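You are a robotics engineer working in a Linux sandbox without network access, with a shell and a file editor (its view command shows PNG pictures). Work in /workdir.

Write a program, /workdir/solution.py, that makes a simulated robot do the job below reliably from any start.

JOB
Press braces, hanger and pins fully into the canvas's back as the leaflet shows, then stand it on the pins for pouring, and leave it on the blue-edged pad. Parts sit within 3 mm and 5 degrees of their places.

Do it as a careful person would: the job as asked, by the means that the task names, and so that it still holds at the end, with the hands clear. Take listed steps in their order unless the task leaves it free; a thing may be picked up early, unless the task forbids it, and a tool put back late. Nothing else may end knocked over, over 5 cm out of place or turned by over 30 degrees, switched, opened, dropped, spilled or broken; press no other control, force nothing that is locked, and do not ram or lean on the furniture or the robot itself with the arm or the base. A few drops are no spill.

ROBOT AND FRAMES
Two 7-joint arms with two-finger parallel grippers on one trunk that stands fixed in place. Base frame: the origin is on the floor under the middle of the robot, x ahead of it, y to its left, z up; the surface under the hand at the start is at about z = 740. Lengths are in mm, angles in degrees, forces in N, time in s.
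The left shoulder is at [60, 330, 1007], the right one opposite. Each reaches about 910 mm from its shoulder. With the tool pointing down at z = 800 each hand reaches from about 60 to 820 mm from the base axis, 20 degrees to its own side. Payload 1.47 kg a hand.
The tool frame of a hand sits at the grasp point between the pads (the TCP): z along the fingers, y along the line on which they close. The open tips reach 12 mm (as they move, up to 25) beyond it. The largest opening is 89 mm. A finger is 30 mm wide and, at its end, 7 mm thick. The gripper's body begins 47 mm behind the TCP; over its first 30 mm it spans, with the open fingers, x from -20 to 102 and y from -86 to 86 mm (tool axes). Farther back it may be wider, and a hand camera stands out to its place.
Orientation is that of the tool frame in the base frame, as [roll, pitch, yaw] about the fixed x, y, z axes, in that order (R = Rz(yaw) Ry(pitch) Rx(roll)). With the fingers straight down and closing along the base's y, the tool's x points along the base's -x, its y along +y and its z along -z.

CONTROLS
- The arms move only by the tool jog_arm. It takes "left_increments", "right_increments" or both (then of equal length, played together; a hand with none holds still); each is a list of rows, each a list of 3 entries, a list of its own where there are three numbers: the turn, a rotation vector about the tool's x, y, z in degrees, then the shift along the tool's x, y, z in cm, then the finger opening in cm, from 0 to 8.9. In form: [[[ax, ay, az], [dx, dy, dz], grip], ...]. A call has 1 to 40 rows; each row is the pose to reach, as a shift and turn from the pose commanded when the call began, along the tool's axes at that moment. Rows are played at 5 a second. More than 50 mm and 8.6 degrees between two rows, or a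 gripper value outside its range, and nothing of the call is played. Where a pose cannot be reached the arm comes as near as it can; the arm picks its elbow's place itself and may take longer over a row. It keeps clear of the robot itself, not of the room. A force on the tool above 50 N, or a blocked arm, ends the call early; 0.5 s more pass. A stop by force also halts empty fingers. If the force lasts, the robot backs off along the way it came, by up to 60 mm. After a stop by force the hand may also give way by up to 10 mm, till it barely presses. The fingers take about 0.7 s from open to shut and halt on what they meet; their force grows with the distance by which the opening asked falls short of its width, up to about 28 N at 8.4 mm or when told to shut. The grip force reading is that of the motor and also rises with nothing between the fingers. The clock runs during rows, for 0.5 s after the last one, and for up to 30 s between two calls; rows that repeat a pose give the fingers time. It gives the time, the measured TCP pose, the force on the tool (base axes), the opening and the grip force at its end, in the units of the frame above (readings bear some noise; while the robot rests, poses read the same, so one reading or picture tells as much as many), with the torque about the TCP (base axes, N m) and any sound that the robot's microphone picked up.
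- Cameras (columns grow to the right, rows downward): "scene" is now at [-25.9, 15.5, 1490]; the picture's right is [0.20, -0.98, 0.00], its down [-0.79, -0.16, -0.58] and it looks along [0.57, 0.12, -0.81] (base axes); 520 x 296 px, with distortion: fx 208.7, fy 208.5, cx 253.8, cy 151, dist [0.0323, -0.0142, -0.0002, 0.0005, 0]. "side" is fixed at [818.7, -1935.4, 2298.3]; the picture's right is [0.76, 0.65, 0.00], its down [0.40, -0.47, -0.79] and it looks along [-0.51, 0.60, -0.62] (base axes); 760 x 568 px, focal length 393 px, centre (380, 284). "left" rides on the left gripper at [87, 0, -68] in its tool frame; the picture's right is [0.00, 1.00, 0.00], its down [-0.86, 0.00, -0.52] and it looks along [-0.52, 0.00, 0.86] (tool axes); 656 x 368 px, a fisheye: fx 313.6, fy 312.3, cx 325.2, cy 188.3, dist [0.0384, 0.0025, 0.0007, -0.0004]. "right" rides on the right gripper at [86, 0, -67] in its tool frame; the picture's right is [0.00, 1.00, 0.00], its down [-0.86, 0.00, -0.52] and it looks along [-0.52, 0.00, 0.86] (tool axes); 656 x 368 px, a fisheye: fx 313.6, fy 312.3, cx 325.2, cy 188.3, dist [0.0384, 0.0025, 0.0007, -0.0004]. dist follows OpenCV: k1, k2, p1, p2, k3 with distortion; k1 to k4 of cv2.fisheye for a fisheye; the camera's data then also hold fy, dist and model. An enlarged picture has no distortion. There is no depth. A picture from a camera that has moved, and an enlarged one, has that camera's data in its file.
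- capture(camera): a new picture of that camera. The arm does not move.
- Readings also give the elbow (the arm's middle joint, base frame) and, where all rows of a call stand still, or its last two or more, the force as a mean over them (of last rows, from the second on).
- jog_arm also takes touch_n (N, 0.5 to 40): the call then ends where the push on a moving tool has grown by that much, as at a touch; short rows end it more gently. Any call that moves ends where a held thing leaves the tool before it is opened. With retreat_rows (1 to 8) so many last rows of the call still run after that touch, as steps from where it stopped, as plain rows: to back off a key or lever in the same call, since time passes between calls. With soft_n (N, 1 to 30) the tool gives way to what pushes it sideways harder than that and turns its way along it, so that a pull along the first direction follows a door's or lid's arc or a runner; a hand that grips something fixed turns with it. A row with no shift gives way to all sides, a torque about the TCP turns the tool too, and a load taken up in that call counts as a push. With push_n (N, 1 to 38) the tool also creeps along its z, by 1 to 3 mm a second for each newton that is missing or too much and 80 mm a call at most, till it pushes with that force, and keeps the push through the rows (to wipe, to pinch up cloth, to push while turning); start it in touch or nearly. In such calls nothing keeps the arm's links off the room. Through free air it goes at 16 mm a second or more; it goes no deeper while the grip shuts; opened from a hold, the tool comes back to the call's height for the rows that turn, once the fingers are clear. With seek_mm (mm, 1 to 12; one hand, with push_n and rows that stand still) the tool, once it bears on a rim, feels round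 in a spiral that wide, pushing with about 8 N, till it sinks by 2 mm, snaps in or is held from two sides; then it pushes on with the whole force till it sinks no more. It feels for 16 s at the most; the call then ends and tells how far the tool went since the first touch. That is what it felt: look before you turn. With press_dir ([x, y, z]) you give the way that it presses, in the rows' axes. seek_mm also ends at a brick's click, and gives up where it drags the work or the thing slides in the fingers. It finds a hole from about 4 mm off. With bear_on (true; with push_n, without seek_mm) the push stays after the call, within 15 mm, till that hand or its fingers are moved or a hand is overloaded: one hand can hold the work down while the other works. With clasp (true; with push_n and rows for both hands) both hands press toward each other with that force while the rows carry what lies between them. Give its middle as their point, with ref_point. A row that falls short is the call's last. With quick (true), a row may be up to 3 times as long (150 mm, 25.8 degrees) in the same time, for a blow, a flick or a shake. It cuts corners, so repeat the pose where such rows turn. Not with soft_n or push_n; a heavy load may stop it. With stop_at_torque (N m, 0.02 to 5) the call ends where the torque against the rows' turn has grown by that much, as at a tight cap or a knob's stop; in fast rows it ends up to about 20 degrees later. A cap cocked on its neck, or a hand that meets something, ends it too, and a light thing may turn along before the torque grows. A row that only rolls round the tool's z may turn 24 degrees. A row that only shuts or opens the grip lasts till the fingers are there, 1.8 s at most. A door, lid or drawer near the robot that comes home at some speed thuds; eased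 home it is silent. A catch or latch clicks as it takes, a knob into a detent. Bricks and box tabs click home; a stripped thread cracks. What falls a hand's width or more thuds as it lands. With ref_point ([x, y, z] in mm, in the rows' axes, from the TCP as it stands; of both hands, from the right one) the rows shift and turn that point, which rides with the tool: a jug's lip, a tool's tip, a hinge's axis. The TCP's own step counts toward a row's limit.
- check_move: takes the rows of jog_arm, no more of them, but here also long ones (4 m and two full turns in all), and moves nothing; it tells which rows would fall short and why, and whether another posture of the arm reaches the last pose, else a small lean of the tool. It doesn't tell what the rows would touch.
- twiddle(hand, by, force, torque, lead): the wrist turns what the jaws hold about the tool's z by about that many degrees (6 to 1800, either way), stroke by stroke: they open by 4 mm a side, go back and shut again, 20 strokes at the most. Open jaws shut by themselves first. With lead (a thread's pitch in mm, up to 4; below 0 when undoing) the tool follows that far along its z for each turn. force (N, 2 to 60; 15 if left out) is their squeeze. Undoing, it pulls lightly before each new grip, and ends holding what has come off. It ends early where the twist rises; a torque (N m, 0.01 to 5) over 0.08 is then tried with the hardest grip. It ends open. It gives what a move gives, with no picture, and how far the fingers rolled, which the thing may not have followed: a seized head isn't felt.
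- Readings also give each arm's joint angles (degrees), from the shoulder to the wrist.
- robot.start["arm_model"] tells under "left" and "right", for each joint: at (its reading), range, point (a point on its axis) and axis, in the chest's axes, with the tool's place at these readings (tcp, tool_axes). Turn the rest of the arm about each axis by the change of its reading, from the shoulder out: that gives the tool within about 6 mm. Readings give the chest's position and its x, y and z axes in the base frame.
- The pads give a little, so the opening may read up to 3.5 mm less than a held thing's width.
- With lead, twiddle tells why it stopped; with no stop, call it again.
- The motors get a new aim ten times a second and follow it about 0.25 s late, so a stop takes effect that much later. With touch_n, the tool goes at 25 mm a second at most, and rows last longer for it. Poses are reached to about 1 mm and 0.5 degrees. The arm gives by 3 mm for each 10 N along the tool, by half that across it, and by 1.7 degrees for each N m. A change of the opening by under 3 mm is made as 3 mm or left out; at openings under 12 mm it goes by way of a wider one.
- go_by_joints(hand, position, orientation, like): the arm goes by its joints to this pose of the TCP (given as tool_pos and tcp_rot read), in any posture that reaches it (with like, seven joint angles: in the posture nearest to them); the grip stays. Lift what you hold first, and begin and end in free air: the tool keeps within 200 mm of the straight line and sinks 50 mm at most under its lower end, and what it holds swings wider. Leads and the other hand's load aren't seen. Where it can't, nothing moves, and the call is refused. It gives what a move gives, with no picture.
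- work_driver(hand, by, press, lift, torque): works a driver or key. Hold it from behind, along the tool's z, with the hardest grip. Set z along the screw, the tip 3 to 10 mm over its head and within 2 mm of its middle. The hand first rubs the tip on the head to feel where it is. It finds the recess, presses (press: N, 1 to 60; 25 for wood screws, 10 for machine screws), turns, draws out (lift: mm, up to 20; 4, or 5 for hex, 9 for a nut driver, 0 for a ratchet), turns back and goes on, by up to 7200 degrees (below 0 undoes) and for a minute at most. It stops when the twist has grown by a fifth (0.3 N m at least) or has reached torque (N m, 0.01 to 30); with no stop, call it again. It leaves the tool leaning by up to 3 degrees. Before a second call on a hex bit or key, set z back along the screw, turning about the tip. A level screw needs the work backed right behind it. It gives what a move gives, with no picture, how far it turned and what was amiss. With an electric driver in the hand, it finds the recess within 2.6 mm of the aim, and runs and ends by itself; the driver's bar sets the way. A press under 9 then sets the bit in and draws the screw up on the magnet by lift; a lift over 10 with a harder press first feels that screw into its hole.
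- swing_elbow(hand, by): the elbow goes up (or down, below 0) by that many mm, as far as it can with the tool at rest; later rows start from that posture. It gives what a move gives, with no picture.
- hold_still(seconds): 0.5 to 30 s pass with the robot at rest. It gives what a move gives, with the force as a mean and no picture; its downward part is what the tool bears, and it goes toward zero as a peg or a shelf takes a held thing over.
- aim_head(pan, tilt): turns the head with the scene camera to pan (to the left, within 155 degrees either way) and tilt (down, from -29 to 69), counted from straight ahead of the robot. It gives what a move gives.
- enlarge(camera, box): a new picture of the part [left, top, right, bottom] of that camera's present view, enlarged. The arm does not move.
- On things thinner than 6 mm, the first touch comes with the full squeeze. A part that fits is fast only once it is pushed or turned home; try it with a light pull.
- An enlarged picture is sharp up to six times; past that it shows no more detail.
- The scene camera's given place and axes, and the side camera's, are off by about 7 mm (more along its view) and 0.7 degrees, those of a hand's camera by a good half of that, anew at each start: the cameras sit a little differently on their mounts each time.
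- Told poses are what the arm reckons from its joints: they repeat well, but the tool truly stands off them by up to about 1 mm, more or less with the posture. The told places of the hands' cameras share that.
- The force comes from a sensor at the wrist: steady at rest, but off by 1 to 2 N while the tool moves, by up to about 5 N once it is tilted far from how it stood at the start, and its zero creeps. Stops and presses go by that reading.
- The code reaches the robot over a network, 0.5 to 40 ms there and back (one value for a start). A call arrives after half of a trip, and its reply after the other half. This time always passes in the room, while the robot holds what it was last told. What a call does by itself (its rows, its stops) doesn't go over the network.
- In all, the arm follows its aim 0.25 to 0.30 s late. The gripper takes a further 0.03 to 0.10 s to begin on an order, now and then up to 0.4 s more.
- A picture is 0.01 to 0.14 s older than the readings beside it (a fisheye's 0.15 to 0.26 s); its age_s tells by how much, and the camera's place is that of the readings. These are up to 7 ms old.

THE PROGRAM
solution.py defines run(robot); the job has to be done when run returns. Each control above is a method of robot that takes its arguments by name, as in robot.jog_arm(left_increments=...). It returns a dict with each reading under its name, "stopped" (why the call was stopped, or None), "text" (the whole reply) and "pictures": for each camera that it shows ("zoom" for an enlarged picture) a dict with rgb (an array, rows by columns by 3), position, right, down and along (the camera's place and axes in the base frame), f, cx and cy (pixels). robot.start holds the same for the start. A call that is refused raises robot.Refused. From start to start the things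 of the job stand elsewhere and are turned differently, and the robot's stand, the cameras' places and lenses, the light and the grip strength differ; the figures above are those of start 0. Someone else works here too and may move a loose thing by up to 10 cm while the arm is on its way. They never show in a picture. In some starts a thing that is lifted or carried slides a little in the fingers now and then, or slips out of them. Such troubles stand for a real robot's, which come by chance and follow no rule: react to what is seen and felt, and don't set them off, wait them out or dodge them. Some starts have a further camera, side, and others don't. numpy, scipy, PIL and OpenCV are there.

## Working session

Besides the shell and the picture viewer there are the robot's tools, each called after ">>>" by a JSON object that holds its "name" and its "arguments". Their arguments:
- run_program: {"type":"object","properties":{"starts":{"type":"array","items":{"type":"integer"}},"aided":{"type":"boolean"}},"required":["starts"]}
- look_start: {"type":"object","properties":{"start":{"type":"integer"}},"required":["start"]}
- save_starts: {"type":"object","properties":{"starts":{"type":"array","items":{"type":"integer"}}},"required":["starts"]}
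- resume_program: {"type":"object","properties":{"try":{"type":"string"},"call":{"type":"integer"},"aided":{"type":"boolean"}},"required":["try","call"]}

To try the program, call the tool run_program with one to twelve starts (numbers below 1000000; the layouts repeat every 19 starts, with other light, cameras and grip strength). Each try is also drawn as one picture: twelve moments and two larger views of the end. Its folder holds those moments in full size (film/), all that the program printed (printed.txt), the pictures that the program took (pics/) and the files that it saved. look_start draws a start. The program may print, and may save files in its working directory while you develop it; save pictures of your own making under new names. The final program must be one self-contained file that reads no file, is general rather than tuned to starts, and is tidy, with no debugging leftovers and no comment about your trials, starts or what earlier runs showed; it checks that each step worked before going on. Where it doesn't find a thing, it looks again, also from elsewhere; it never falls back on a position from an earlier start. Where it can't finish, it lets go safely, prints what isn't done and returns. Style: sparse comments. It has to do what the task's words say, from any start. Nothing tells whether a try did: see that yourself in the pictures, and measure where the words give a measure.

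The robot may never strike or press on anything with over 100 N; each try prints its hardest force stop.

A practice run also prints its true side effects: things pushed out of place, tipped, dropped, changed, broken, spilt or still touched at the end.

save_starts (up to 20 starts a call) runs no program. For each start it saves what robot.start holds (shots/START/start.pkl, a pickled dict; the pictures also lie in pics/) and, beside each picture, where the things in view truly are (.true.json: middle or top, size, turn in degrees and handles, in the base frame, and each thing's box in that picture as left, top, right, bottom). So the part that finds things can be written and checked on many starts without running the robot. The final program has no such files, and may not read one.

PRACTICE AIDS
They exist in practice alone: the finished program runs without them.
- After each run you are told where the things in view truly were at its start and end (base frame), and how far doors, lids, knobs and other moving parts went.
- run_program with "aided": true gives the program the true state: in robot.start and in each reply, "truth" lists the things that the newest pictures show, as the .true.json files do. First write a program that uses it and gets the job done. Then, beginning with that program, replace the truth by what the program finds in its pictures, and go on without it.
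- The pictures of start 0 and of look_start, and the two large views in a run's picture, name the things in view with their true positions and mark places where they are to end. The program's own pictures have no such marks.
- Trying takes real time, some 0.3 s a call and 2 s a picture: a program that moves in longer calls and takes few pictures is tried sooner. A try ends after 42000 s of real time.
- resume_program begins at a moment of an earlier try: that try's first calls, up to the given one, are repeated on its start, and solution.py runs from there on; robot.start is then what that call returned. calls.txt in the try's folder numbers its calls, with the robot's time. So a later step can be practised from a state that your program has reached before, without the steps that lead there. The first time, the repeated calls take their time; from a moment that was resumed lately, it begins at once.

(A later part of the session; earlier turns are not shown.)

```bash
cd /workdir; cat src/a_base.py src/b_picture.py src/c_arm.py
```

```text
"""Fit braces, hanger and pins to a pouring canvas and stand it on its pins on the pad."""
from collections import namedtuple
from contextlib import contextmanager, suppress
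from functools import lru_cache
from itertools import product

import cv2
import numpy as np
from scipy.optimize import least_squares
from scipy.spatial.transform import Rotation

TABLE = 740.0
PAD = np.array([195.0, 240.0])
PAD_BORDER = 30.0
BLOCK = np.array([55.0, 90.0, 10.0])

# The canvas's frame: origin in the middle of its back, x along it, y toward the hanger, z out of the back.
CANVAS = np.array([177.8, 139.7])
THICK = 18.0
BAR = 38.0
CLOTH = 4.0
BACK = TABLE + THICK
PIN_HOLES = np.array([[158.8, 120.6, 0], [-158.8, 120.6, 0], [-158.8, -120.6, 0], [158.8, -120.6, 0]])
HANGER_HOLES = np.array([[19.0, 125.9, 0], [-19.0, 125.9, 0]])

X, Y, Z = np.eye(3)


class Trouble(Exception):
    """A step did not work out."""


def turn(axis, degrees):
    return Rotation.from_rotvec(np.asarray(axis, float) * degrees, degrees=True).as_matrix()


def turned(vector):
    return Rotation.from_rotvec(vector, degrees=True).as_matrix()


def turn_vector(R):
    return Rotation.from_matrix(R).as_rotvec(degrees=True)


def norm(v):
    return float(np.linalg.norm(v))


def unit(v):
    return np.asarray(v, float) / norm(v)


def heading(degrees):
    return turn(Z, degrees)[:, 0]


def bearing(v):
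    return float(np.degrees(np.arctan2(v[1], v[0])))


def wrap(degrees, period=360.0):
    return (degrees + period / 2) % period - period / 2


class Pose:
    def __init__(self, p=(0, 0, 0), R=np.eye(3)):
        self.p, self.R = np.array(p, float), np.array(R, float)

    def __matmul__(self, other):
        return Pose(self.p + self.R @ other.p, self.R @ other.R)

    def __call__(self, points):
        return np.asarray(points, float) @ self.R.T + self.p

    def inv(self):
        return Pose(-self.R.T @ self.p, self.R.T)

    def moved(self, shift):
        return Pose(self.p + shift, self.R)

    def swung(self, R, about):
        return Pose(about + R @ (self.p - about), R @ self.R)

    def toward(self, other, share):
        return Pose(self.p + share * (other.p - self.p), self.R @ turned(share * turn_vector(self.R.T @ other.R)))

    def apart(self, other):
        return norm(other.p - self.p), norm(turn_vector(self.R.T @ other.R))

    @property
    def yaw(self):
        return bearing(self.R[:, 0])

    def __repr__(self):  #DBG
        return '<%s %s>' % (np.round(self.p, 1), np.round(Rotation.from_matrix(self.R).as_euler('xyz', degrees=True), 1))  #DBG


def flat(x, y, z, yaw):
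    return Pose((x, y, z), turn(Z, yaw))


def lies_level(pose):
    return pose.R[2, 2] > 0.9997


def tool_axes(azimuth, lean=0.0):
    """Fingers down with the camera toward the azimuth; a lean swings the fingers toward the camera's side."""
    return turn(Z, azimuth) @ turn(Y, -lean) @ np.diag([1.0, -1.0, -1.0])


Box = namedtuple('Box', 'pose half')


def box_distance(box, points):
    d = np.abs((points - box.pose.p) @ box.pose.R) - box.half
    return np.linalg.norm(np.maximum(d, 0), axis=-1) + np.minimum(d.max(-1), 0)


class Picture:
    """An enlarged picture, which is free of distortion, with its camera's pose."""

    def __init__(self, data, correction=Pose()):
        u, _, vt = np.linalg.svd(np.array([data['right'], data['down'], data['along']], float).T)
        self.told = Pose(data['position'], u @ vt)
        self.camera = self.told @ correction
        self.f, self.centre = data['f'], np.array([data['cx'], data['cy']]) - 0.5
        self.rgb = np.asarray(data['rgb'], np.float32)
        self.hidden = np.zeros(self.rgb.shape[:2], np.uint8)

    def project(self, points):
        q = (np.asarray(points, float) - self.camera.p) @ self.camera.R
        return q[..., :2] / np.maximum(q[..., 2:], 1.0) * self.f + self.centre

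    def rays(self, uv):
        xy = (np.asarray(uv, float) - self.centre) / self.f
        return np.concatenate([xy, np.ones(xy.shape[:-1] + (1,))], -1) @ self.camera.R.T

    def on_level(self, uv, z):
        d = self.rays(uv)
        return self.camera.p + d * (z - self.camera.p[2]) / d[..., 2:]

    def hide(self, points):
        uv = np.clip(self.project(points), -5000, 5000).astype(np.int32)
        cv2.fillConvexPoly(self.hidden, cv2.convexHull(uv), 1)

    def shows(self, uv):
        h, w = self.hidden.shape
        u, v = np.round(np.clip(uv[..., 0], -1, w)).astype(int), np.round(np.clip(uv[..., 1], -1, h)).astype(int)
        inside = (u > 0) & (v > 0) & (u < w - 1) & (v < h - 1)
        return inside & (self.hidden[np.clip(v, 0, h - 1), np.clip(u, 0, w - 1)] == 0)

    def sample(self, uv, image=None):
        uv = uv.astype(np.float32)
        return cv2.remap(self.rgb if image is None else image, uv[..., 0], uv[..., 1], cv2.INTER_LINEAR,
                         borderMode=cv2.BORDER_REPLICATE)

    def plan_view(self, grid):
        """The colours at a grid's points, and where the picture shows them."""
        uv = self.project(grid.points)
        step = grid.step * self.f / norm(grid.pose.p - self.camera.p)
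        image = cv2.GaussianBlur(self.rgb, (0, 0), 0.4 * step) if step > 1.5 else self.rgb
        return self.sample(uv, image), self.shows(uv)


class Grid:
    """Points on a plane; columns run along the pose's x, rows along its y."""

    def __init__(self, pose, half, step):
        self.pose, self.step = pose, step
        self.count = np.ceil(np.broadcast_to(half, 2) / step).astype(int)
        self.x, self.y = np.meshgrid(*(np.arange(-n, n + 1) * step for n in self.count))
        self.points = pose(np.stack([self.x, self.y, 0 * self.x], -1))

    def at(self, column, row):
        return self.pose(np.append((np.array([column, row]) - self.count) * self.step, 0))


class Chain:
    """An arm's kinematics, for many postures at once."""

    def __init__(self, model, chest):
        self.rest, self.range = np.array(model['at']), np.array(model['range'])
        self.points = chest(model['point'])
        self.axes = np.array([unit(chest.R @ a) for a in model['axis']])
        self.tool = chest @ Pose(model['tcp'], np.array(model['tool_axes']).T)
        self.cross = np.array([np.cross(np.eye(3), a) for a in self.axes])

    def forward(self, q):
        a = np.radians(q - self.rest)[..., None, None]
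        R, t = np.tile(np.eye(3), (len(q), 1, 1)), np.zeros((len(q), 3))
        points, axes = np.empty((2, len(q), 7, 3))
        for j, K in enumerate(self.cross):
            points[:, j], axes[:, j] = R @ self.points[j] + t, R @ self.axes[j]
            R = R @ (np.eye(3) + np.sin(a[:, j]) * K + (1 - np.cos(a[:, j])) * (K @ K))
            t = points[:, j] - R @ self.points[j]
        return R @ self.tool.p + t, R @ self.tool.R, points, axes

    def use(self, q):
        return (q - self.range.mean(1)) / (np.ptp(self.range, axis=1) / 2)

    def solve(self, p, R, q, rounds):
        for k in range(rounds + 1):
            p_now, R_now, points, axes = self.forward(q)
            miss = np.hstack([(p - p_now) / 300, Rotation.from_matrix(R @ R_now.transpose(0, 2, 1)).as_rotvec()])
            if k == rounds:
                return q, 300 * np.linalg.norm(miss, axis=1)
            Jt = np.concatenate([np.cross(axes, p_now[:, None] - points) / 300, axes], 2)
            J, u = Jt.transpose(0, 2, 1), self.use(q)
            ease = -(np.array([0, 0, 0.25, 0, 0.08, 0, 0]) * u + 0.3 * u ** 7)[..., None] * (k < rounds - 5)
            step = (ease + Jt @ np.linalg.solve(J @ Jt + 1e-3 * np.eye(6), miss[..., None] - J @ ease))[..., 0]
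            step *= np.minimum(1, 0.4 / (np.abs(step).max(1, keepdims=True) + 1e-9))
            q = np.clip(q + np.degrees(step), self.range[:, 0] + 8, self.range[:, 1] - 8)

    def strain(self, q):
        u = self.use(q)
        elbow = np.maximum(0, np.abs(q[:, 3] - 104) - 48) / 12
        return 3 * (u ** 8).sum(1) + 2 * u[:, 2] ** 2 + 0.5 * u[:, 4] ** 2 + elbow ** 2


OPEN = 89.0
MOUNT = Pose((86.5, 0, -67.5), np.array([[0, 1, 0], [-0.8566, 0, -0.516], [-0.516, 0, 0.8566]]).T)


def tip(gap):
    """How far the fingertips reach beyond the TCP."""
    return float(np.sqrt(54.7 ** 2 - (gap / 2 - 9.5) ** 2)) - 30.0


@lru_cache(maxsize=64)
def finger_balls(gap):
    g, t = gap / 2, tip(gap)
    balls = [(x, g + 3.5, t - z, 3.5) for x in (-11.5, -4, 4, 11.5) for z in (3.5, 10)]
    balls += [(x, g + 6.3, t - z, 6.3) for x in (-9, 0, 9) for z in (19, 30, 42)]
    return np.array([(x, s * y, z, r) for x, y, z, r in balls for s in (1, -1)])


def body_balls(gap):
    balls = [(0, gap / 2 + 14, tip(gap) - 50, 14), (0, 49 + 0.3 * gap, -48 - 0.2 * gap, 12), (0, 27, -64, 26),
             (0, 20, -95, 33), (0, 14, -130, 38), (-46, 10, -92, 16), (-46, 10, -110, 16), (90, 5, -83, 19),
             (55, 0, -110, 8), (0, 10, -165, 42), (0, 0, -205, 45)]
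    return np.array([(x, s * y, z, r) for x, y, z, r in balls for s in (1, -1)])


def placed(balls, p, R):
    return p[:, None] + balls[:, :3] @ R.transpose(0, 2, 1)


def clearance(points, radii, boxes):
    least = (points[..., 2] - TABLE - radii).min(-1)
    for box in boxes:
        least = np.minimum(least, (box_distance(box, points) - radii).min(-1))
    return least


def ball_room(balls, poses, boxes):
    """How far balls that ride on the tool stay from the boxes at each pose."""
    points = placed(balls, np.array([t.p for t in poses]), np.array([t.R for t in poses]))
    return np.min([np.full(len(poses), 99.0)] + [(box_distance(b, points) - balls[:, 3]).min(1) for b in boxes], 0)


def finger_room(poses, gap, boxes):
    return ball_room(finger_balls(gap), poses, boxes)


def gripper_boxes(pose, gap):
    parts = (((0, 0, -10), (16, gap / 2 + 14, 35)), ((0, 0, -130), (45, 65, 90)), ((75, 0, -88), (32, 22, 26)))
    return [Box(pose @ Pose(middle), np.array(half)) for middle, half in parts]


def chosen(things, skip=()):
    """The boxes of all things but those whose names begin in one of these ways."""
    return [box for name, box in things.items() if not name.startswith(skip)]


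Load = namedtuple('Load', 'name width put_back unloaded')
Plan = namedtuple('Plan', 'number posture cost')


class Hand:
    def __init__(self, robot, side, things, readings):
        self.robot, self.side, self.things, self.readings = robot, side, things, readings
        self.sign = 1 if side == 'left' else -1
        start = robot.start
        self.chain = Chain(start['arm_model'][side], Pose(start['chest position'], np.array(start['chest axes']).T))
        self.shoulder = self.chain.points[0]
        self.lens = start['pictures'][side]
        self.correction = Pose()
        self.opening = min(self.gap, OPEN)
        self.settled = True
        self.other = self.load = None
        self.refused = []
        self.rest = Pose(self.shoulder + (240, self.sign * 170, 0), tool_axes(self.sign * 35))
        things[side + ' column'] = Box(Pose(self.shoulder - 100 * Z), np.array([70, 70, 170]))

    def read(self, name):
        return np.array(self.readings[self.side + '_' + name], float)

    @property
    def pose(self):
        return Pose(self.read('tool_pos'), Rotation.from_euler('xyz', self.read('tcp_rot'), degrees=True).as_matrix())

    @property
    def joints(self):
        return self.read('joint angles')

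    @property
    def gap(self):
        return float(self.read('finger_gap'))

    @property
    def force(self):
        return self.read('force')

    @property
    def mount(self):
        return MOUNT @ self.correction

    @property
    def level(self):
        """The height at which the hand travels; things are carried low."""
        return TABLE + (95 if self.load else 130)

    def call(self, name, **arguments):
        reply = getattr(self.robot, name)(**arguments)
        self.readings.update(reply)
        self.settled = name == 'hold_still'
        self.readings['snaps'] += 'snap' in str(reply.get('heard'))
        if self.load and (self.gap < self.load.width - 4 or 'left the tool' in str(reply['stopped'])):
            load, self.load = self.load, None
            self.wait(1.5)
            self.load = load._replace(width=self.gap) if self.holding else None
            raise Trouble('the %s slipped in the fingers' % load.name)
        return reply

    def wait(self, seconds=0.5):
        return self.call('hold_still', seconds=seconds)

    def rows(self, poses, gaps, **options):
        here = self.pose.inv()
        steps = [here @ pose for pose in poses]
        rows = [[turn_vector(s.R).tolist(), (s.p / 10).tolist(), float(np.clip(g, 0, OPEN)) / 10]
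                for s, g in zip(steps, gaps)]
        self.opening = gaps[-1]
        return self.call('jog_arm', **{self.side + '_increments': rows}, **options)

    def move(self, *poses, gap=None, speed=200.0, spin=35.0, **options):
        """Along straight lines through the poses; speeds per second. Tells why it was stopped, if it was."""
        path, last = [], self.pose
        for pose in poses:
            length, angle = last.apart(pose)
            n = max(1, int(np.ceil(5 * max(length / speed, angle / spin))))
            path += [last.toward(pose, (k + 1) / n) for k in range(n)]
            last = pose
        gap = self.opening if gap is None else gap
        calls = -(-len(path) // 40)
        size = -(-len(path) // calls)
        for k in range(0, len(path), size):
            part = path[k:k + size]
            stopped = self.rows(part, [gap] * len(part), **options)['stopped']
            if stopped:
                return stopped
            if self.pose.apart(part[-1])[0] > 1.5:
                self.wait()
        return None

    def go(self, *poses, **options):
        """A move through free air that has to arrive."""
        stopped = self.move(*poses, **options)
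        if not stopped and self.pose.apart(poses[-1])[0] > 2.5:
            stopped = self.move(poses[-1], **options)
        length, angle = self.pose.apart(poses[-1])
        if stopped or length > 5 or angle > 3:
            raise Trouble('the %s hand did not get to its place (%s)' % (self.side, stopped or 'out of reach'))

    def settle(self, pose, tries=3):
        """Closes in on a pose as finely as the arm can."""
        for _ in range(tries):
            length, angle = self.pose.apart(pose)
            if length < 0.35 and angle < 0.2:
                return
            self.move(pose)

    def feel(self, pose, force=6.0):
        """Slowly toward a pose, until something is touched; tells how far short it stopped."""
        self.move(pose, speed=25, spin=10, touch_n=force)
        return norm(pose.p - self.pose.p)

    def push(self, force, poses, way=-Z, **options):
        """Bears along a way with a force while passing the poses."""
        return self.rows(poses, [self.opening] * len(poses), push_n=force, press_dir=(way @ self.pose.R).tolist(), **options)

    def ease_off(self):
        """Takes back the way by which the arm has given under a downward push."""
        self.shift((0.6 * max(0, self.force[2]) + 3) * (Z + 0.35 * heading(bearing(self.pose.p - self.shoulder))), speed=60)

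    def shift(self, by, **options):
        return self.move(self.pose.moved(by), **options)

    def grip(self, gap, slowly=False):
        n = int(np.clip(abs(gap - self.gap) / 3, 1, 25)) if slowly else 1
        gaps = list(np.linspace(self.gap, gap, n + 1)[1:]) + [gap] * 2
        self.load = None
        self.rows([self.pose] * len(gaps), gaps)

    def take(self, name, width, put_back):
        """Shuts the fingers on a thing, and notes how to put it back if the step fails."""
        unloaded = self.force[2]
        self.grip(0, slowly=True)
        if abs(self.gap - width) > 3.5:
            raise Trouble('the %s was missed' % name)
        self.load = Load(name, self.gap, put_back, unloaded)

    def release(self, lift):
        self.grip(min(OPEN, self.gap + 13), slowly=True)
        self.go(self.pose.moved(lift * Z), speed=80)

    def let_go(self):
        """Sets down whatever the hand holds and draws it back."""
        try:
            if self.load:
                self.load.put_back()
        except Trouble:
            self.load = None
            if self.holding:
                self.feel(Pose(np.append(self.pose.p[:2], TABLE + 20), self.pose.R), 4)
        if self.holding:
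            self.grip(min(OPEN, self.gap + 13), slowly=True)
        if not self.parked:
            self.move(self.pose @ Pose(-50 * Z), speed=80)
            self.rise()

    @property
    def holding(self):
        return self.opening == 0 and self.gap > 3

    def clear_view(self):
        if not self.holding and self.gap < OPEN - 3:
            self.grip(OPEN)

    def room(self, q, gap, boxes, fingers=False):
        """The least distance of hand and forearm from the table and the boxes, for each posture."""
        p, R, joints, _ = self.chain.forward(q)
        balls = np.vstack([body_balls(gap), finger_balls(gap)]) if fingers else body_balls(gap)
        forearm = np.stack([joints[:, 4] + s * (joints[:, 3] - joints[:, 4]) for s in (0, 0.25, 0.5, 1)], 1)
        return clearance(np.hstack([placed(balls, p, R), forearm]), np.append(balls[:, 3], [55] * 4), boxes)

    def limbs(self):
        """Boxes round the gripper, the wrist, the forearm and the upper arm."""
        joints = self.chain.forward(self.joints[None])[2][0]
        boxes = gripper_boxes(self.pose, self.gap)
        for a, b in ((joints[3], joints[4]), (joints[0], joints[2])):
            along = unit(b - a)
            aside = unit(np.cross(along, Z + 1e-3 * X))
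            pose = Pose((a + b) / 2, np.array([along, aside, np.cross(along, aside)]).T)
            boxes.append(Box(pose, np.array([norm(b - a) / 2 + 50, 50, 50])))
        return boxes

    def near_refused(self, q):
        return np.any([np.abs(q - posture).max(1) < 15 for posture in self.refused] + [np.zeros(len(q))], 0)

    def plan(self, ways, costs=None, gap=None, skip=(), fingers=False):
        """The best of several ways, each a list of poses to pass, with the posture to begin it in; None if there is none."""
        if not ways:
            return None
        costs = np.zeros(len(ways)) if costs is None else np.array(costs, float)
        gap = self.opening if gap is None else gap
        boxes = chosen(self.things, skip)
        seeds = []
        for way in ways:
            out = -self.sign * bearing(way[0].p - self.shoulder)
            seeds += [self.joints] + [(out, 30, 0, 100, a, b, c) for a, b in ((0, 50), (0, -40), (90, 60), (-90, 60))
                                      for c in (-100, 100)]
        each = len(seeds) // len(ways)
        which, q = np.repeat(np.arange(len(ways)), each), np.array(seeds, float)
        worst, first = np.zeros(len(q)), q
        for k in range(len(ways[0])):
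            p, R = np.array([w[k].p for w in ways])[which], np.array([w[k].R for w in ways])[which]
            before = q
            q, miss = self.chain.solve(p, R, q, 16 if k else 30)
            room = self.room(q, gap, boxes, fingers)
            worst = np.maximum(worst, self.chain.strain(q) + np.maximum(0, 20 - room) / 6 + 3 * self.near_refused(q))
            good = (miss < 2) & (room > 2) & (q[:, 3] > 36) & (q[:, 3] < 164)
            if k:
                good &= np.abs(q - before).max(1) < 30 + (np.array([w[k - 1].apart(w[k]) for w in ways]) @ (0.2, 1.5))[which]
            if not good.any():
                return None
            which, q, worst, first = which[good], q[good], worst[good], (first if k else q)[good]
        total = worst + costs[which] + np.abs(first - self.joints).max(1) / (80 if self.load else 200)
        return Plan(int(which[total.argmin()]), first[total.argmin()], total.min())

    def leg(self, q, halvings=3):
        """To a nearby posture; a leg that is refused is halved, and in the end jogged."""
        pose = Pose(*(a[0] for a in self.chain.forward(q[None])[:2]))
        try:
            stopped = self.call('go_by_joints', hand=self.side, position=pose.p.tolist(), like=q.tolist(),
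                                orientation=Rotation.from_matrix(pose.R).as_euler('xyz', degrees=True).tolist())['stopped']
        except self.robot.Refused:
            if halvings:
                return self.leg((self.joints + q) / 2, halvings - 1) and self.leg(q, halvings - 1)
            stopped = self.move(pose)
            if not stopped and np.abs(self.joints - q).max() > 20:
                self.refused.append(q)
                return False
        if stopped:
            raise Trouble('the %s arm was stopped on its way' % self.side)
        return True

    def by_joints(self, q):
        """Along a straight line of the joints, in short legs so that the tool keeps to the foreseen path."""
        legs = int(np.ceil(np.max(np.abs(q - self.joints) / (45, 45, 60, 60, 70, 60, 150))))
        return all(self.leg(posture) for posture in np.linspace(self.joints, q, legs + 1)[1:])

    def crowding(self, *postures):
        """By how much a route through the postures comes nearer to things than it should."""
        q = np.vstack([np.linspace(a, b, 20) for a, b in zip(postures, postures[1:])])
        room = self.room(q, self.opening, chosen(self.things) + self.other.limbs(), fingers=True)
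        gone = np.append(0, np.linalg.norm(np.diff(self.chain.forward(q)[0], axis=0), axis=1).cumsum())
        wanted = np.minimum(45, np.minimum(room[0] + 0.15 * gone, room[-1] + 0.15 * (gone[-1] - gone)) - 3)
        if room.min() < min(8, room[0] - 4, room[-1] - 4):
            return np.inf
        return max(0, (wanted - room).max()) + 25 * self.near_refused(q).any()

    def raised(self, q, height):
        p, R = self.chain.forward(q[None])[:2]
        for back in (0, 30, 60, 100):
            aim = p + Z * max(0, height - p[0, 2]) - back * heading(bearing(p[0] - self.shoulder))
            high, miss = self.chain.solve(aim, R, q[None], 16)
            if miss[0] < 2:
                return high[0], Pose(aim[0], R[0])
        return q, Pose(p[0], R[0])

    def rise(self):
        if self.pose.p[2] < self.level - 5:
            self.move(self.raised(self.joints, self.level)[1])

    def routes(self, q):
        """Postures to pass on the way to another, the plainest routes first."""
        start, (above, goal) = self.joints, self.raised(q, self.level)
        if self.load:
            line, straight = np.linspace(start, above, 6)[1:-1], np.linspace(self.pose.p, goal.p, 6)[1:-1]
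            for height in (0, 25, 50):
                low, miss = self.chain.solve(straight + height * Z, self.chain.forward(line)[1], line, 16)
                if miss.max() < 2 and np.abs(low - line).max() < 45:
                    yield [*low, above]
        yield [above]
        for height in (70, 170, 290):
            yield [self.raised(start, self.level + height)[0], self.raised(q, self.level + height)[0]]
        chance = np.random.default_rng(0)
        for spread in np.linspace(10, 45, 150):
            via = start + chance.uniform(0, 0.7) * (above - start) + chance.normal(0, spread, 7)
            yield [np.clip(via, self.chain.range[:, 0] + 25, self.chain.range[:, 1] - 25), above]

    def travel(self, pose, q):
        """To a pose in free air, in the planned posture."""
        if np.abs(q - self.joints).max() < 25 and not self.crowding(self.joints, q):
            return self.go(pose)
        for _ in range(4):
            self.rise()
            least, best = np.inf, None
            for route in self.routes(q):
                crowding = self.crowding(self.joints, *route, q)
                if crowding < least:
                    least, best = crowding, route
                if not crowding:
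                    break
            if least: dbg('crowded route', least)  #DBG
            if best is None:
                self.refused.append(q)
                break
            if all(self.by_joints(posture) for posture in best):
                return self.go(pose)
        raise Trouble('the %s arm finds no way' % self.side)

    def begin(self, ways, costs=None, **options):
        """Plans, and travels to the first pose of the best way; tells that way's number."""
        found = self.plan(ways, costs, **options)
        if found is None:
            raise Trouble('the %s hand cannot reach there' % self.side)
        self.travel(ways[found.number][0], found.posture)
        return found.number

    @property
    def parked(self):
        return self.pose.apart(self.rest)[0] < 20

    def park(self):
        if not self.parked:
            self.begin([[self.rest]])

    def viewpoint(self, target, distance, azimuth, slant=0.0, off=0.0):
        """The tool pose whose camera sees the target from a distance, slanting toward the azimuth from straight down.

        off turns the camera further, so that the target lies that far from the picture's middle, away from the fingers.
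        """
        R = tool_axes(azimuth, 31.06 + slant - off)
        sight = turn(Z, azimuth) @ turn(Y, -slant) @ -Z
        return Pose(target - distance * sight - R @ self.mount.p, R)

    def visit(self, target, distance, slants=(0, 15, 30, 45), off=10.0):
        """Brings the camera over the target, as nearly straight above it as can be."""
        out = bearing(target - self.shoulder)
        options = [(a, s) for a in (0, -30, 30, -60, 60, -100, 100) for s in slants]
        self.begin([[self.viewpoint(target, distance, out + a, s, off)] for a, s in options],
                   [abs(a) / 100 + abs(s - slants[0]) / 5 for a, s in options], fingers=True)

    def look(self, points, margin=0.0):
        """An enlarged picture of the points and a margin round them, with the fingers marked as hidden."""
        if not self.settled:
            self.wait()
        q = (self.pose @ self.mount).inv()(np.atleast_2d(points))
        r = np.hypot(q[:, 0], q[:, 1]) + 1e-9
        angle = np.arctan2(r, q[:, 2])
        lens = self.lens
        uv = q[:, :2] * (lens['f'] * angle * (1 + lens['dist'][0] * angle ** 2) / r)[:, None] + (lens['cx'], lens['cy'])
        spare = lens['f'] * margin / np.linalg.norm(q, axis=1).min()
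        size = np.array(lens['rgb'].shape[1::-1])
        low, high = np.clip(uv.min(0) - spare, (60, 0), size - 60), np.clip(uv.max(0) + spare, 60, size - (60, 0))
        half = np.minimum(np.maximum((high - low) / 2, 52), size / 2)
        middle = np.clip((low + high) / 2, half, size - half)
        box = np.round(np.concatenate([middle - half, middle + half])).astype(int).tolist()
        data = self.robot.enlarge(camera=self.side, box=box)['pictures']['zoom']
        picture = Picture(dict(data, position=self.pose(MOUNT.p)), self.correction)
        self.hide_fingers(picture)
        return picture

    def hide_fingers(self, picture):
        g, t = self.gap / 2, tip(self.gap)
        e = 1.5 if norm(self.correction.p) else 7.0
        for s in (1, -1):
            for ys, zs in (((g - e, g + 7 + e), (t + e, t - 15)), ((g - e, g + 13 + e), (t - 12 + e, t - 45)),
                           ((min(g, 8) - e, g + 45), (t - 38 + e, -75))):
                picture.hide(self.pose([(x, s * y, z) for x in (-16 - e, 16 + e) for y in ys for z in zs]))
```

```bash
cd /workdir; cat src/d_outline.py src/e_sight.py
```

```text
def loop(corners, z=0.0):
    points = [(x, y, z) for x, y in corners]
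    return list(zip(points, points[1:] + points[:1]))


def rectangle(a, b, z=0.0, x=0.0, y=0.0):
    return loop([(x + a, y + b), (x - a, y + b), (x - a, y - b), (x + a, y - b)], z)


def corners(half):
    return np.array([(x, y, z) for x in (1, -1) for y in (1, -1) for z in (1, -1)]) * half


def along_edges(edges, step):
    """Points spread along the edges, and the edges' directions there."""
    points, directions = [], []
    for a, b in np.array(edges, float):
        n = max(1, round(norm(b - a) / step))
        points += [a + (b - a) * (k + 0.5) / n for k in range(n)]
        directions += [unit(b - a)] * n
    return np.array(points), np.array(directions)


def edge_field(pictures, grid, faint):
    """The direction of the edges in a plan view, as a vector of twice the angle and of a length up to one."""
    total, seen = 0, 0
    for picture in pictures:
        rgb, shown = picture.plan_view(grid)
        level = cv2.GaussianBlur(np.log(rgb + 12), (0, 0), 0.7)
        gx, gy = (cv2.Sobel(level, -1, dx, 1 - dx, scale=1 / 8) for dx in (1, 0))
        field = cv2.GaussianBlur(np.dstack([(gy * gy - gx * gx).sum(2), -2 * (gx * gy).sum(2)]), (0, 0), 0.6)
        shown = cv2.erode(shown.astype(np.uint8), np.ones((5, 5)))[..., None]
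        total = total + shown * field / (np.linalg.norm(field, axis=2, keepdims=True) + 3 * faint ** 2)
        seen = seen + shown
    return (total / np.maximum(seen, 1)).astype(np.float32)


def match(image, grid, template, yaws, count, apart):
    """The best places of a template, which is a function of the yaw, in a plan view: (score, pose), best first."""
    best, best_yaw = np.full(image.shape[:2], -9.0), np.zeros(image.shape[:2])
    for yaw in yaws:
        pattern = template(yaw).astype(np.float32)
        n = len(pattern) // 2
        score = cv2.matchTemplate(cv2.copyMakeBorder(image, n, n, n, n, cv2.BORDER_CONSTANT), pattern, cv2.TM_CCORR)
        best_yaw[score > best] = yaw
        best = np.maximum(best, score)
    found = []
    for _ in range(count):
        row, column = np.unravel_index(best.argmax(), best.shape)
        found.append((best[row, column], Pose(grid.at(column, row), grid.pose.R @ turn(Z, best_yaw[row, column]))))
        cv2.circle(best, (int(column), int(row)), int(apart / grid.step), -9.0, -1)
    return found


def search(pictures, grid, edges, yaws, count=1, apart=20.0, faint=0.03, absent=()):
    """Where a flat outline lies in the grid's plane; the absent edges count against a place."""
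    points, directions = along_edges(list(edges) + list(absent), grid.step / 2)
    present = len(along_edges(edges, grid.step / 2)[0])
    weights = np.where(np.arange(len(points)) < present, 1, -1)[:, None] / present
    n = int(np.linalg.norm(points[:, :2], axis=1).max() / grid.step) + 2

    def template(yaw):
        at = np.round(points @ turn(Z, yaw).T / grid.step).astype(int) + n
        angle = 2 * (np.arctan2(directions[:, 1], directions[:, 0]) + np.radians(yaw))
        pattern = np.zeros((2 * n + 1, 2 * n + 1, 2))
        np.add.at(pattern, (at[:, 1], at[:, 0]), np.stack([np.cos(angle), np.sin(angle)], 1) * weights)
        return pattern

    return match(edge_field(pictures, grid, faint), grid, template, yaws, count, apart)


def search_patch(image, grid, inside, around, radius, yaws, count=1, apart=20.0):
    """Where a plan view is higher inside a shape than around it; both are tests on x and y."""
    near = Grid(Pose(), radius, grid.step)

    def template(yaw):
        x, y, _ = np.moveaxis(near.points @ turn(Z, yaw), -1, 0)
        plus, minus = inside(x, y), around(x, y) & ~inside(x, y)
        return plus / plus.sum() - minus / minus.sum()

    return match(image.astype(np.float32), grid, template, yaws, count, apart)


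def within(a, b):
    return lambda x, y: (np.abs(x) < a) & (np.abs(y) < b)


def nudged(pose, by):
    """Shifted and turned in its own axes."""
    return pose @ Pose(by[:3], turned(by[3:]))


def edges_near(picture, points, directions, reach, faint):
    """For points on an outline: which are shown, the edge found near each, its normal, the scale and its strength."""
    uv = picture.project(points)
    tangent = picture.project(points + directions) - uv
    tangent /= np.linalg.norm(tangent, axis=1, keepdims=True) + 1e-9
    normal = tangent[:, ::-1] * (1, -1)
    scale = picture.f / np.linalg.norm(points - picture.camera.p, axis=1)
    span = max(2.5, reach * np.median(scale))
    offsets = np.arange(-np.ceil(2 * span) - 4, np.ceil(2 * span) + 5) / 2
    probes = uv[:, None] + offsets[:, None] * normal[:, None]
    shown = picture.shows(probes).all(1)
    level = sum(picture.sample(probes + s * tangent[:, None]) for s in (-2, -1, 0, 1, 2)) / 5
    level /= level.mean(1, keepdims=True) + 12
    slope = np.linalg.norm(level[:, 4:] + level[:, 3:-1] - level[:, 1:-3] - level[:, :-4], axis=2) / 3
    offsets = offsets[2:-2]
    left, middle, right = slope[:, :-2], slope[:, 1:-1], slope[:, 2:]
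    worth = (middle >= left) * (middle > right) * np.sqrt(middle) * np.exp(-(offsets[1:-1] / span) ** 2)
    pick = np.arange(len(uv)), worth.argmax(1)
    fine = 0.25 * (left - right)[pick] / np.minimum((left - 2 * middle + right)[pick], -1e-9)
    strength = (worth[pick] > 0) * middle[pick] ** 2 / (middle[pick] ** 2 + 3 * faint ** 2)
    return shown, uv + (offsets[1:-1][pick[1]] + np.clip(fine, -0.5, 0.5))[:, None] * normal, normal, scale, strength


LEVEL, FIXED = (20, 20, 0.01, 0.01, 0.01, 20), (0.01,) * 6


def fit_outline(pictures, pose, edges, reaches=(4, 2, 1), doubt=LEVEL, step=3.0, faint=0.02):
    """Moves an outline onto the pictures' edges, each way as freely as the doubt says.

    Tells the pose, and the share of the outline in view that lies on an edge.
    """
    points, directions = along_edges(edges, step)
    doubt, by, share = np.array(doubt, float), np.zeros(6), 0.0
    for reach in reaches:
        now = nudged(pose, by)
        found = [edges_near(p, now(points), directions @ now.R.T, reach, faint) for p in pictures]
        weight = np.concatenate([strength[shown] for shown, _, _, _, strength in found])
        if len(weight) < 8:
            return pose, 0.0

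        def misses(by):
            at = nudged(pose, by)(points)
            return np.concatenate([(((p.project(at) - uv) * normal).sum(1) / scale)[shown]
                                   for p, (shown, uv, normal, scale, _) in zip(pictures, found)])

        for _ in range(5):
            miss = misses(by)
            J = np.stack([misses(by + 0.01 * d) - miss for d in np.eye(6)], 1) / 0.01
            w = weight / (1 + (3 * miss / reach) ** 2) / reach ** 2
            by = by - np.linalg.solve(J.T * w @ J + np.diag(doubt ** -2), J.T * w @ miss + by / doubt ** 2)
        share = float(np.mean(weight * np.exp(-(1.5 * misses(by) / reach) ** 2)))
    return nudged(pose, by), share


def refit(pictures, pose, edges, shifts, *arguments):
    """The best of several fits, begun from the pose shifted in its own axes; near ones are preferred."""
    fits = [fit_outline(pictures, pose @ Pose(shift), edges, *arguments) for shift in shifts]
    return max(fits, key=lambda fit: fit[1] - 0.015 * norm(fit[0].p - pose.p))


FRAME = rectangle(*CANVAS) + rectangle(*(CANVAS - BAR))
POCKETS = [edge for yaw, inner, end in ((0, 139.8, 153.8), (90, 101.7, 115.4), (180, 139.8, 153.8), (270, 101.7, 115.4))
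           for edge in flat(0, 0, 0, yaw)(loop([(inner, 12.85), (end, 12.85), (end, -12.85), (inner, -12.85)])[:3])]
RINGS = np.vstack([PIN_HOLES, HANGER_HOLES])
PAD_EDGES = rectangle(*PAD) + rectangle(*(PAD - PAD_BORDER))

# The leaflet leans back from its foot; its largest black drawing is this far along and up the sheet.
SHEET = Pose(R=turn(X, 62))
SHEET_HALF = np.array([210.0, 150.0])
DRAWING, DRAWING_HALF = np.array([123.5, 66.0, 0.0]), np.array([66.5, 52.0])


def brightness(rgb):
    return np.log(rgb.mean(-1) + 8)


def find_pad(picture):
    grid = Grid(flat(600, 50, TABLE, 0), (400, 500), 5)
    rgb, shown = picture.plan_view(grid)
    blue = np.log(rgb[..., 2] + 12) - np.log(rgb[..., 0] + 12)
    outer, inner = within(*PAD), within(*(PAD - PAD_BORDER))
    score, pad = search_patch(np.clip(blue - np.median(blue[shown]), 0, 0.5) * shown, grid,
                              lambda x, y: outer(x, y) & ~inner(x, y), within(*(PAD + 30)), 350, range(-45, 45, 3))[0]
    dbg('pad', score, pad, fit_outline([picture], pad, PAD_EDGES, (10, 5, 3), step=10))  #DBG
    return fit_outline([picture], pad, PAD_EDGES, (10, 5, 3), step=10)[0] if score > 0.06 else None


def find_leaflet(picture, pad):
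    """The pose of the leaflet's foot, which stands behind the pad."""
    edges, fits = SHEET(rectangle(*SHEET_HALF, y=SHEET_HALF[1]) + 3 * rectangle(*DRAWING_HALF, 0, *DRAWING[:2])), []
    for behind in (170, 240):
        grid = Grid(flat(pad.p[0] + behind, pad.p[1], TABLE, -90) @ SHEET @ Pose((0, 70, 0)), (480, 160), 4)
        dark = -brightness(picture.plan_view(grid)[0])
        for score, drawing in search_patch(dark, grid, within(*DRAWING_HALF), within(*(DRAWING_HALF + 16)), 90, [0], 2, 100):
            middle = picture.on_level(picture.project(drawing.p), TABLE + SHEET(DRAWING)[2])
            starts = [Pose(middle - turn(Z, yaw) @ SHEET(DRAWING), turn(Z, yaw)) for yaw in range(-110, -65, 5)]
            fits += [fit_outline([picture], start, edges, (14, 8, 5), step=10) for start in starts if score > 0.5]
    foot, share = max(fits, key=lambda fit: fit[1], default=(None, 0))
    dbg('leaflet', foot, share)  #DBG
    return foot if share > 0.45 else None


def back_up(picture, canvas):
    """Whether the canvas shows its wooden bars."""
    rgb = picture.sample(picture.project(canvas(along_edges(rectangle(*(CANVAS - BAR / 2)), 20)[0]))[None])[0] + 8
    dbg('back up', np.median(rgb[:, 0] / rgb[:, 2]))  #DBG
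    return np.median(rgb[:, 0] / rgb[:, 2]) > 1.4


def find_ring(picture, place, reach):
    """Where in the picture the dark ring round a hole of the canvas is."""
    grid, spot = Grid(Pose(place), reach + 6.5, 0.25), Grid(Pose(), 6.5, 0.25)
    rgb, shown = picture.plan_view(grid)
    if shown.mean() < 0.5:
        return None
    radius, pixel = np.hypot(spot.x, spot.y), norm(place - picture.camera.p) / picture.f
    ring = np.where(radius < 3.55, np.clip(1.5 * pixel - 0.3, 0, 0.75), radius < 4.95)
    pattern = cv2.GaussianBlur(-ring.astype(np.float32), (0, 0), max(2, 3 * pixel))
    score = cv2.matchTemplate(np.ascontiguousarray(rgb[..., 0]), pattern, cv2.TM_CCOEFF_NORMED)
    row, column = np.unravel_index(score.argmax(), score.shape)
    inside = 0 < row < len(score) - 1 and 0 < column < len(score) - 1
    if score.max() < 0.6 or not inside or not shown[row:row + len(ring), column:column + len(ring)].all():
        return None
    lines = score[row, column - 1:column + 2], score[row - 1:row + 2, column]
    fine = [0.5 * (a - c) / min(a - 2 * b + c, -1e-9) for a, b, c in lines]
    return picture.project(grid.at(*(spot.count + (column, row) + fine)))


def find_rings(picture, canvas, reach, rings):
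    found = [(picture, ring, find_ring(picture, canvas(ring), reach)) for ring in rings]
    return [f for f in found if f[2] is not None]


def fit_rings(sights, canvas):
    def misses(by):
        pose = canvas @ flat(by[0], by[1], 0, by[2])
        return np.concatenate([(p.on_level(uv, BACK) - pose(ring))[:2] for p, ring, uv in sights] + [by / (50, 50, 1)])

    by = least_squares(misses, np.zeros(3), loss='soft_l1', f_scale=0.4).x
    return canvas @ flat(by[0], by[1], 0, by[2])


def fit_camera(sights, canvas):
    """How a hand's camera sits off its told place, and where the canvas is, from rings seen from several sides."""
    def misses(by):
        pose = canvas @ flat(by[6], by[7], 0, by[8])
        for picture, _, _ in sights:
            picture.camera = nudged(picture.told, by[:6])
        return np.concatenate([(p.on_level(uv, BACK) - pose(ring))[:2] for p, ring, uv in sights] +
                              [by[:3] / 12, by[3:6] / 1.5])

    by = least_squares(misses, np.zeros(9), loss='soft_l1', f_scale=0.5).x
    by = least_squares(misses, by, loss='cauchy', f_scale=0.7).x
    allowed = [0.7 + norm(p.camera.p - canvas(ring)) / 130 for p, ring, _ in sights]
    agreeing = (np.linalg.norm(misses(by)[:-6].reshape(-1, 2), axis=1) < allowed).sum()
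    return nudged(Pose(), by[:6]), canvas @ flat(by[6], by[7], 0, by[8]), agreeing


# A brace's frame: origin in the middle of its upper face, x along it.
Brace = namedtuple('Brace', 'name half seat')
LONG = Brace('long brace', np.array([153.5, 12.5, 5.0]), Pose())
SHORT = Brace('short brace', np.array([115.0, 12.5, 5.0]), flat(0, 0, 0, 90))


def brace_edges(brace):
    edges = rectangle(*brace.half[:2])
    return edges + 3 * edges[1::2]


def woodiness(rgb):
    return np.log(np.maximum(rgb[..., 0] - rgb[..., 2], 0) + 25)


def find_brace(pictures, brace, area):
    """The brace's pose, and how well the faintest of its sides and ends shows."""
    def wood(grid):
        views = [picture.plan_view(grid) for picture in pictures]
        seen = sum(shown for _, shown in views)
        return np.ma.array(sum(woodiness(rgb) * shown for rgb, shown in views) / np.maximum(seen, 1), mask=seen == 0)

    a, b, _ = brace.half
    beyond = [((s * (a + 6), y, 0), (s * (a + 46), y, 0)) for s in (1, -1) for y in (b, -b)]
    yaws, fits = np.arange(0, 180, 1.5), []
    for height in (28, 13):
        grid = Grid(area.pose.moved(height * Z), area.half, 2)
        table = np.ma.median(wood(grid))
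        found = search(pictures, grid, brace_edges(brace), yaws, 4, 12, absent=beyond)
        found += search_patch((wood(grid) - table).filled(0), grid, within(a, b), within(a + 30, b + 8), a + 35, yaws, 3, 12)
        for _, pose in found:
            pose, _ = fit_outline(pictures, pose, brace_edges(brace), (8, 4, 2, 1), (8, 5, 10, 0.01, 3, 3))
            level = [wood(Grid(pose @ Pose((x, 0, 0)), (8, 8), 2)).filled(0).mean() for x in (a - 12, 12 - a, a + 12, -a - 12)]
            wooden = min(level[:2]) > table + 0.1 and min(np.subtract(level[:2], level[2:])) > -0.15
            fits.append((pose, wooden * min(fit_outline(pictures, pose, [e], (1.2,), FIXED, 2)[1] for e in rectangle(a, b))))
    dbg(brace.name, [(round(float(s), 2), p) for p, s in sorted(fits, key=lambda f: -f[1])[:4]])  #DBG
    return max(fits, key=lambda fit: fit[1])


# The hanger's frame: origin in the middle of its back, x along it, y toward its teeth, z away from its prongs.
HANGER = np.array([24.5, 6.0, 8.0])
PRONG = 8.0
HANGER_SEAT = flat(0, HANGER_HOLES[0, 1], HANGER[2], 180)

# The ways in which the hanger lies, each in a frame on the ground under its middle.
Lie = namedtuple('Lie', 'hanger height sides edges')
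ON_SIDE = Lie(Pose((0, -4, 6), turn(X, 90)), 12, (-4, 12),
              loop([(24.5, -4), (24.5, 4), (14.5, 4), (14.5, -2.5), (-14.5, -2.5), (-14.5, 4), (-24.5, 4), (-24.5, -4)], 12) +
              [((x + side, 5.5, 6), (x + side, 10.5, 6)) for x in (19, -19) for side in (1.25, -1.25)])
ON_BACK = Lie(Pose(R=turn(X, 180)), 8, (-6, 6),
              rectangle(5, 6, 8, 19.5) + rectangle(5, 6, 8, -19.5) + [((-13, y, 1.5), (13, y, 1.5)) for y in (6, -6)])


def brassiness(picture, grid):
    rgb, shown = picture.plan_view(grid)
    return shown * (rgb[..., 1] - rgb[..., 2]) / (rgb[..., 0] + 20)


def find_brass(pictures, area):
    grid = Grid(area.pose.moved(10 * Z), area.half, 1.5)
    brass = np.max([brassiness(picture, grid) for picture in pictures], 0)
    return [pose.p for score, pose in match(brass, grid, lambda _: np.full((3, 3), 1 / 9), [0], 3, 60) if score > 0.35]


def brass_at(picture, ground):
    return np.percentile(brassiness(picture, Grid(ground @ Pose(6 * Z), (28, 12), 1)), 96) > 0.37


def find_hanger(pictures, place):
    """The way in which the hanger lies near a place, and that way's frame; None if it is not there."""
    fits = []
    for lie, level in product((ON_SIDE, ON_BACK), (TABLE + 1, BACK)):
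        grid = Grid(flat(*place[:2], level + lie.height, 0), 55, 0.7)
        for (_, top), slope in product(search(pictures, grid, lie.edges, range(0, 360, 3), 2, 8), (None, 0, 19, -19)):
            start, tilt = top.moved(-lie.height * Z), 0.01 if slope is None else 10
            if slope:
                start = start.moved((8 if level < BACK else -7) * Z) @ Pose(R=turn(Y, slope))
            ground, share = fit_outline(pictures, start, lie.edges, (4, 3, 1.5, 0.8), (2, 2, 3, tilt, tilt, 4), 1)
            if share > 0.35 and any(brass_at(picture, ground) for picture in pictures):
                fits.append((share - tilt / 120, lie, ground))
    dbg('hanger fits', [(round(s, 2), lie.height, g) for s, lie, g in sorted(fits, key=lambda f: -f[0])[:5]])  #DBG
    return max(fits, key=lambda fit: fit[0])[1:] if fits else None


def find_block(pictures, area):
    grid = Grid(area.pose.moved(Z * 2 * BLOCK[2]), area.half, 2.5)
    score, pose = search(pictures, grid, rectangle(*BLOCK[:2]), range(0, 180, 2))[0]
    return fit_outline(pictures, pose, rectangle(*BLOCK[:2]))[0] if score > 0.6 else None
```

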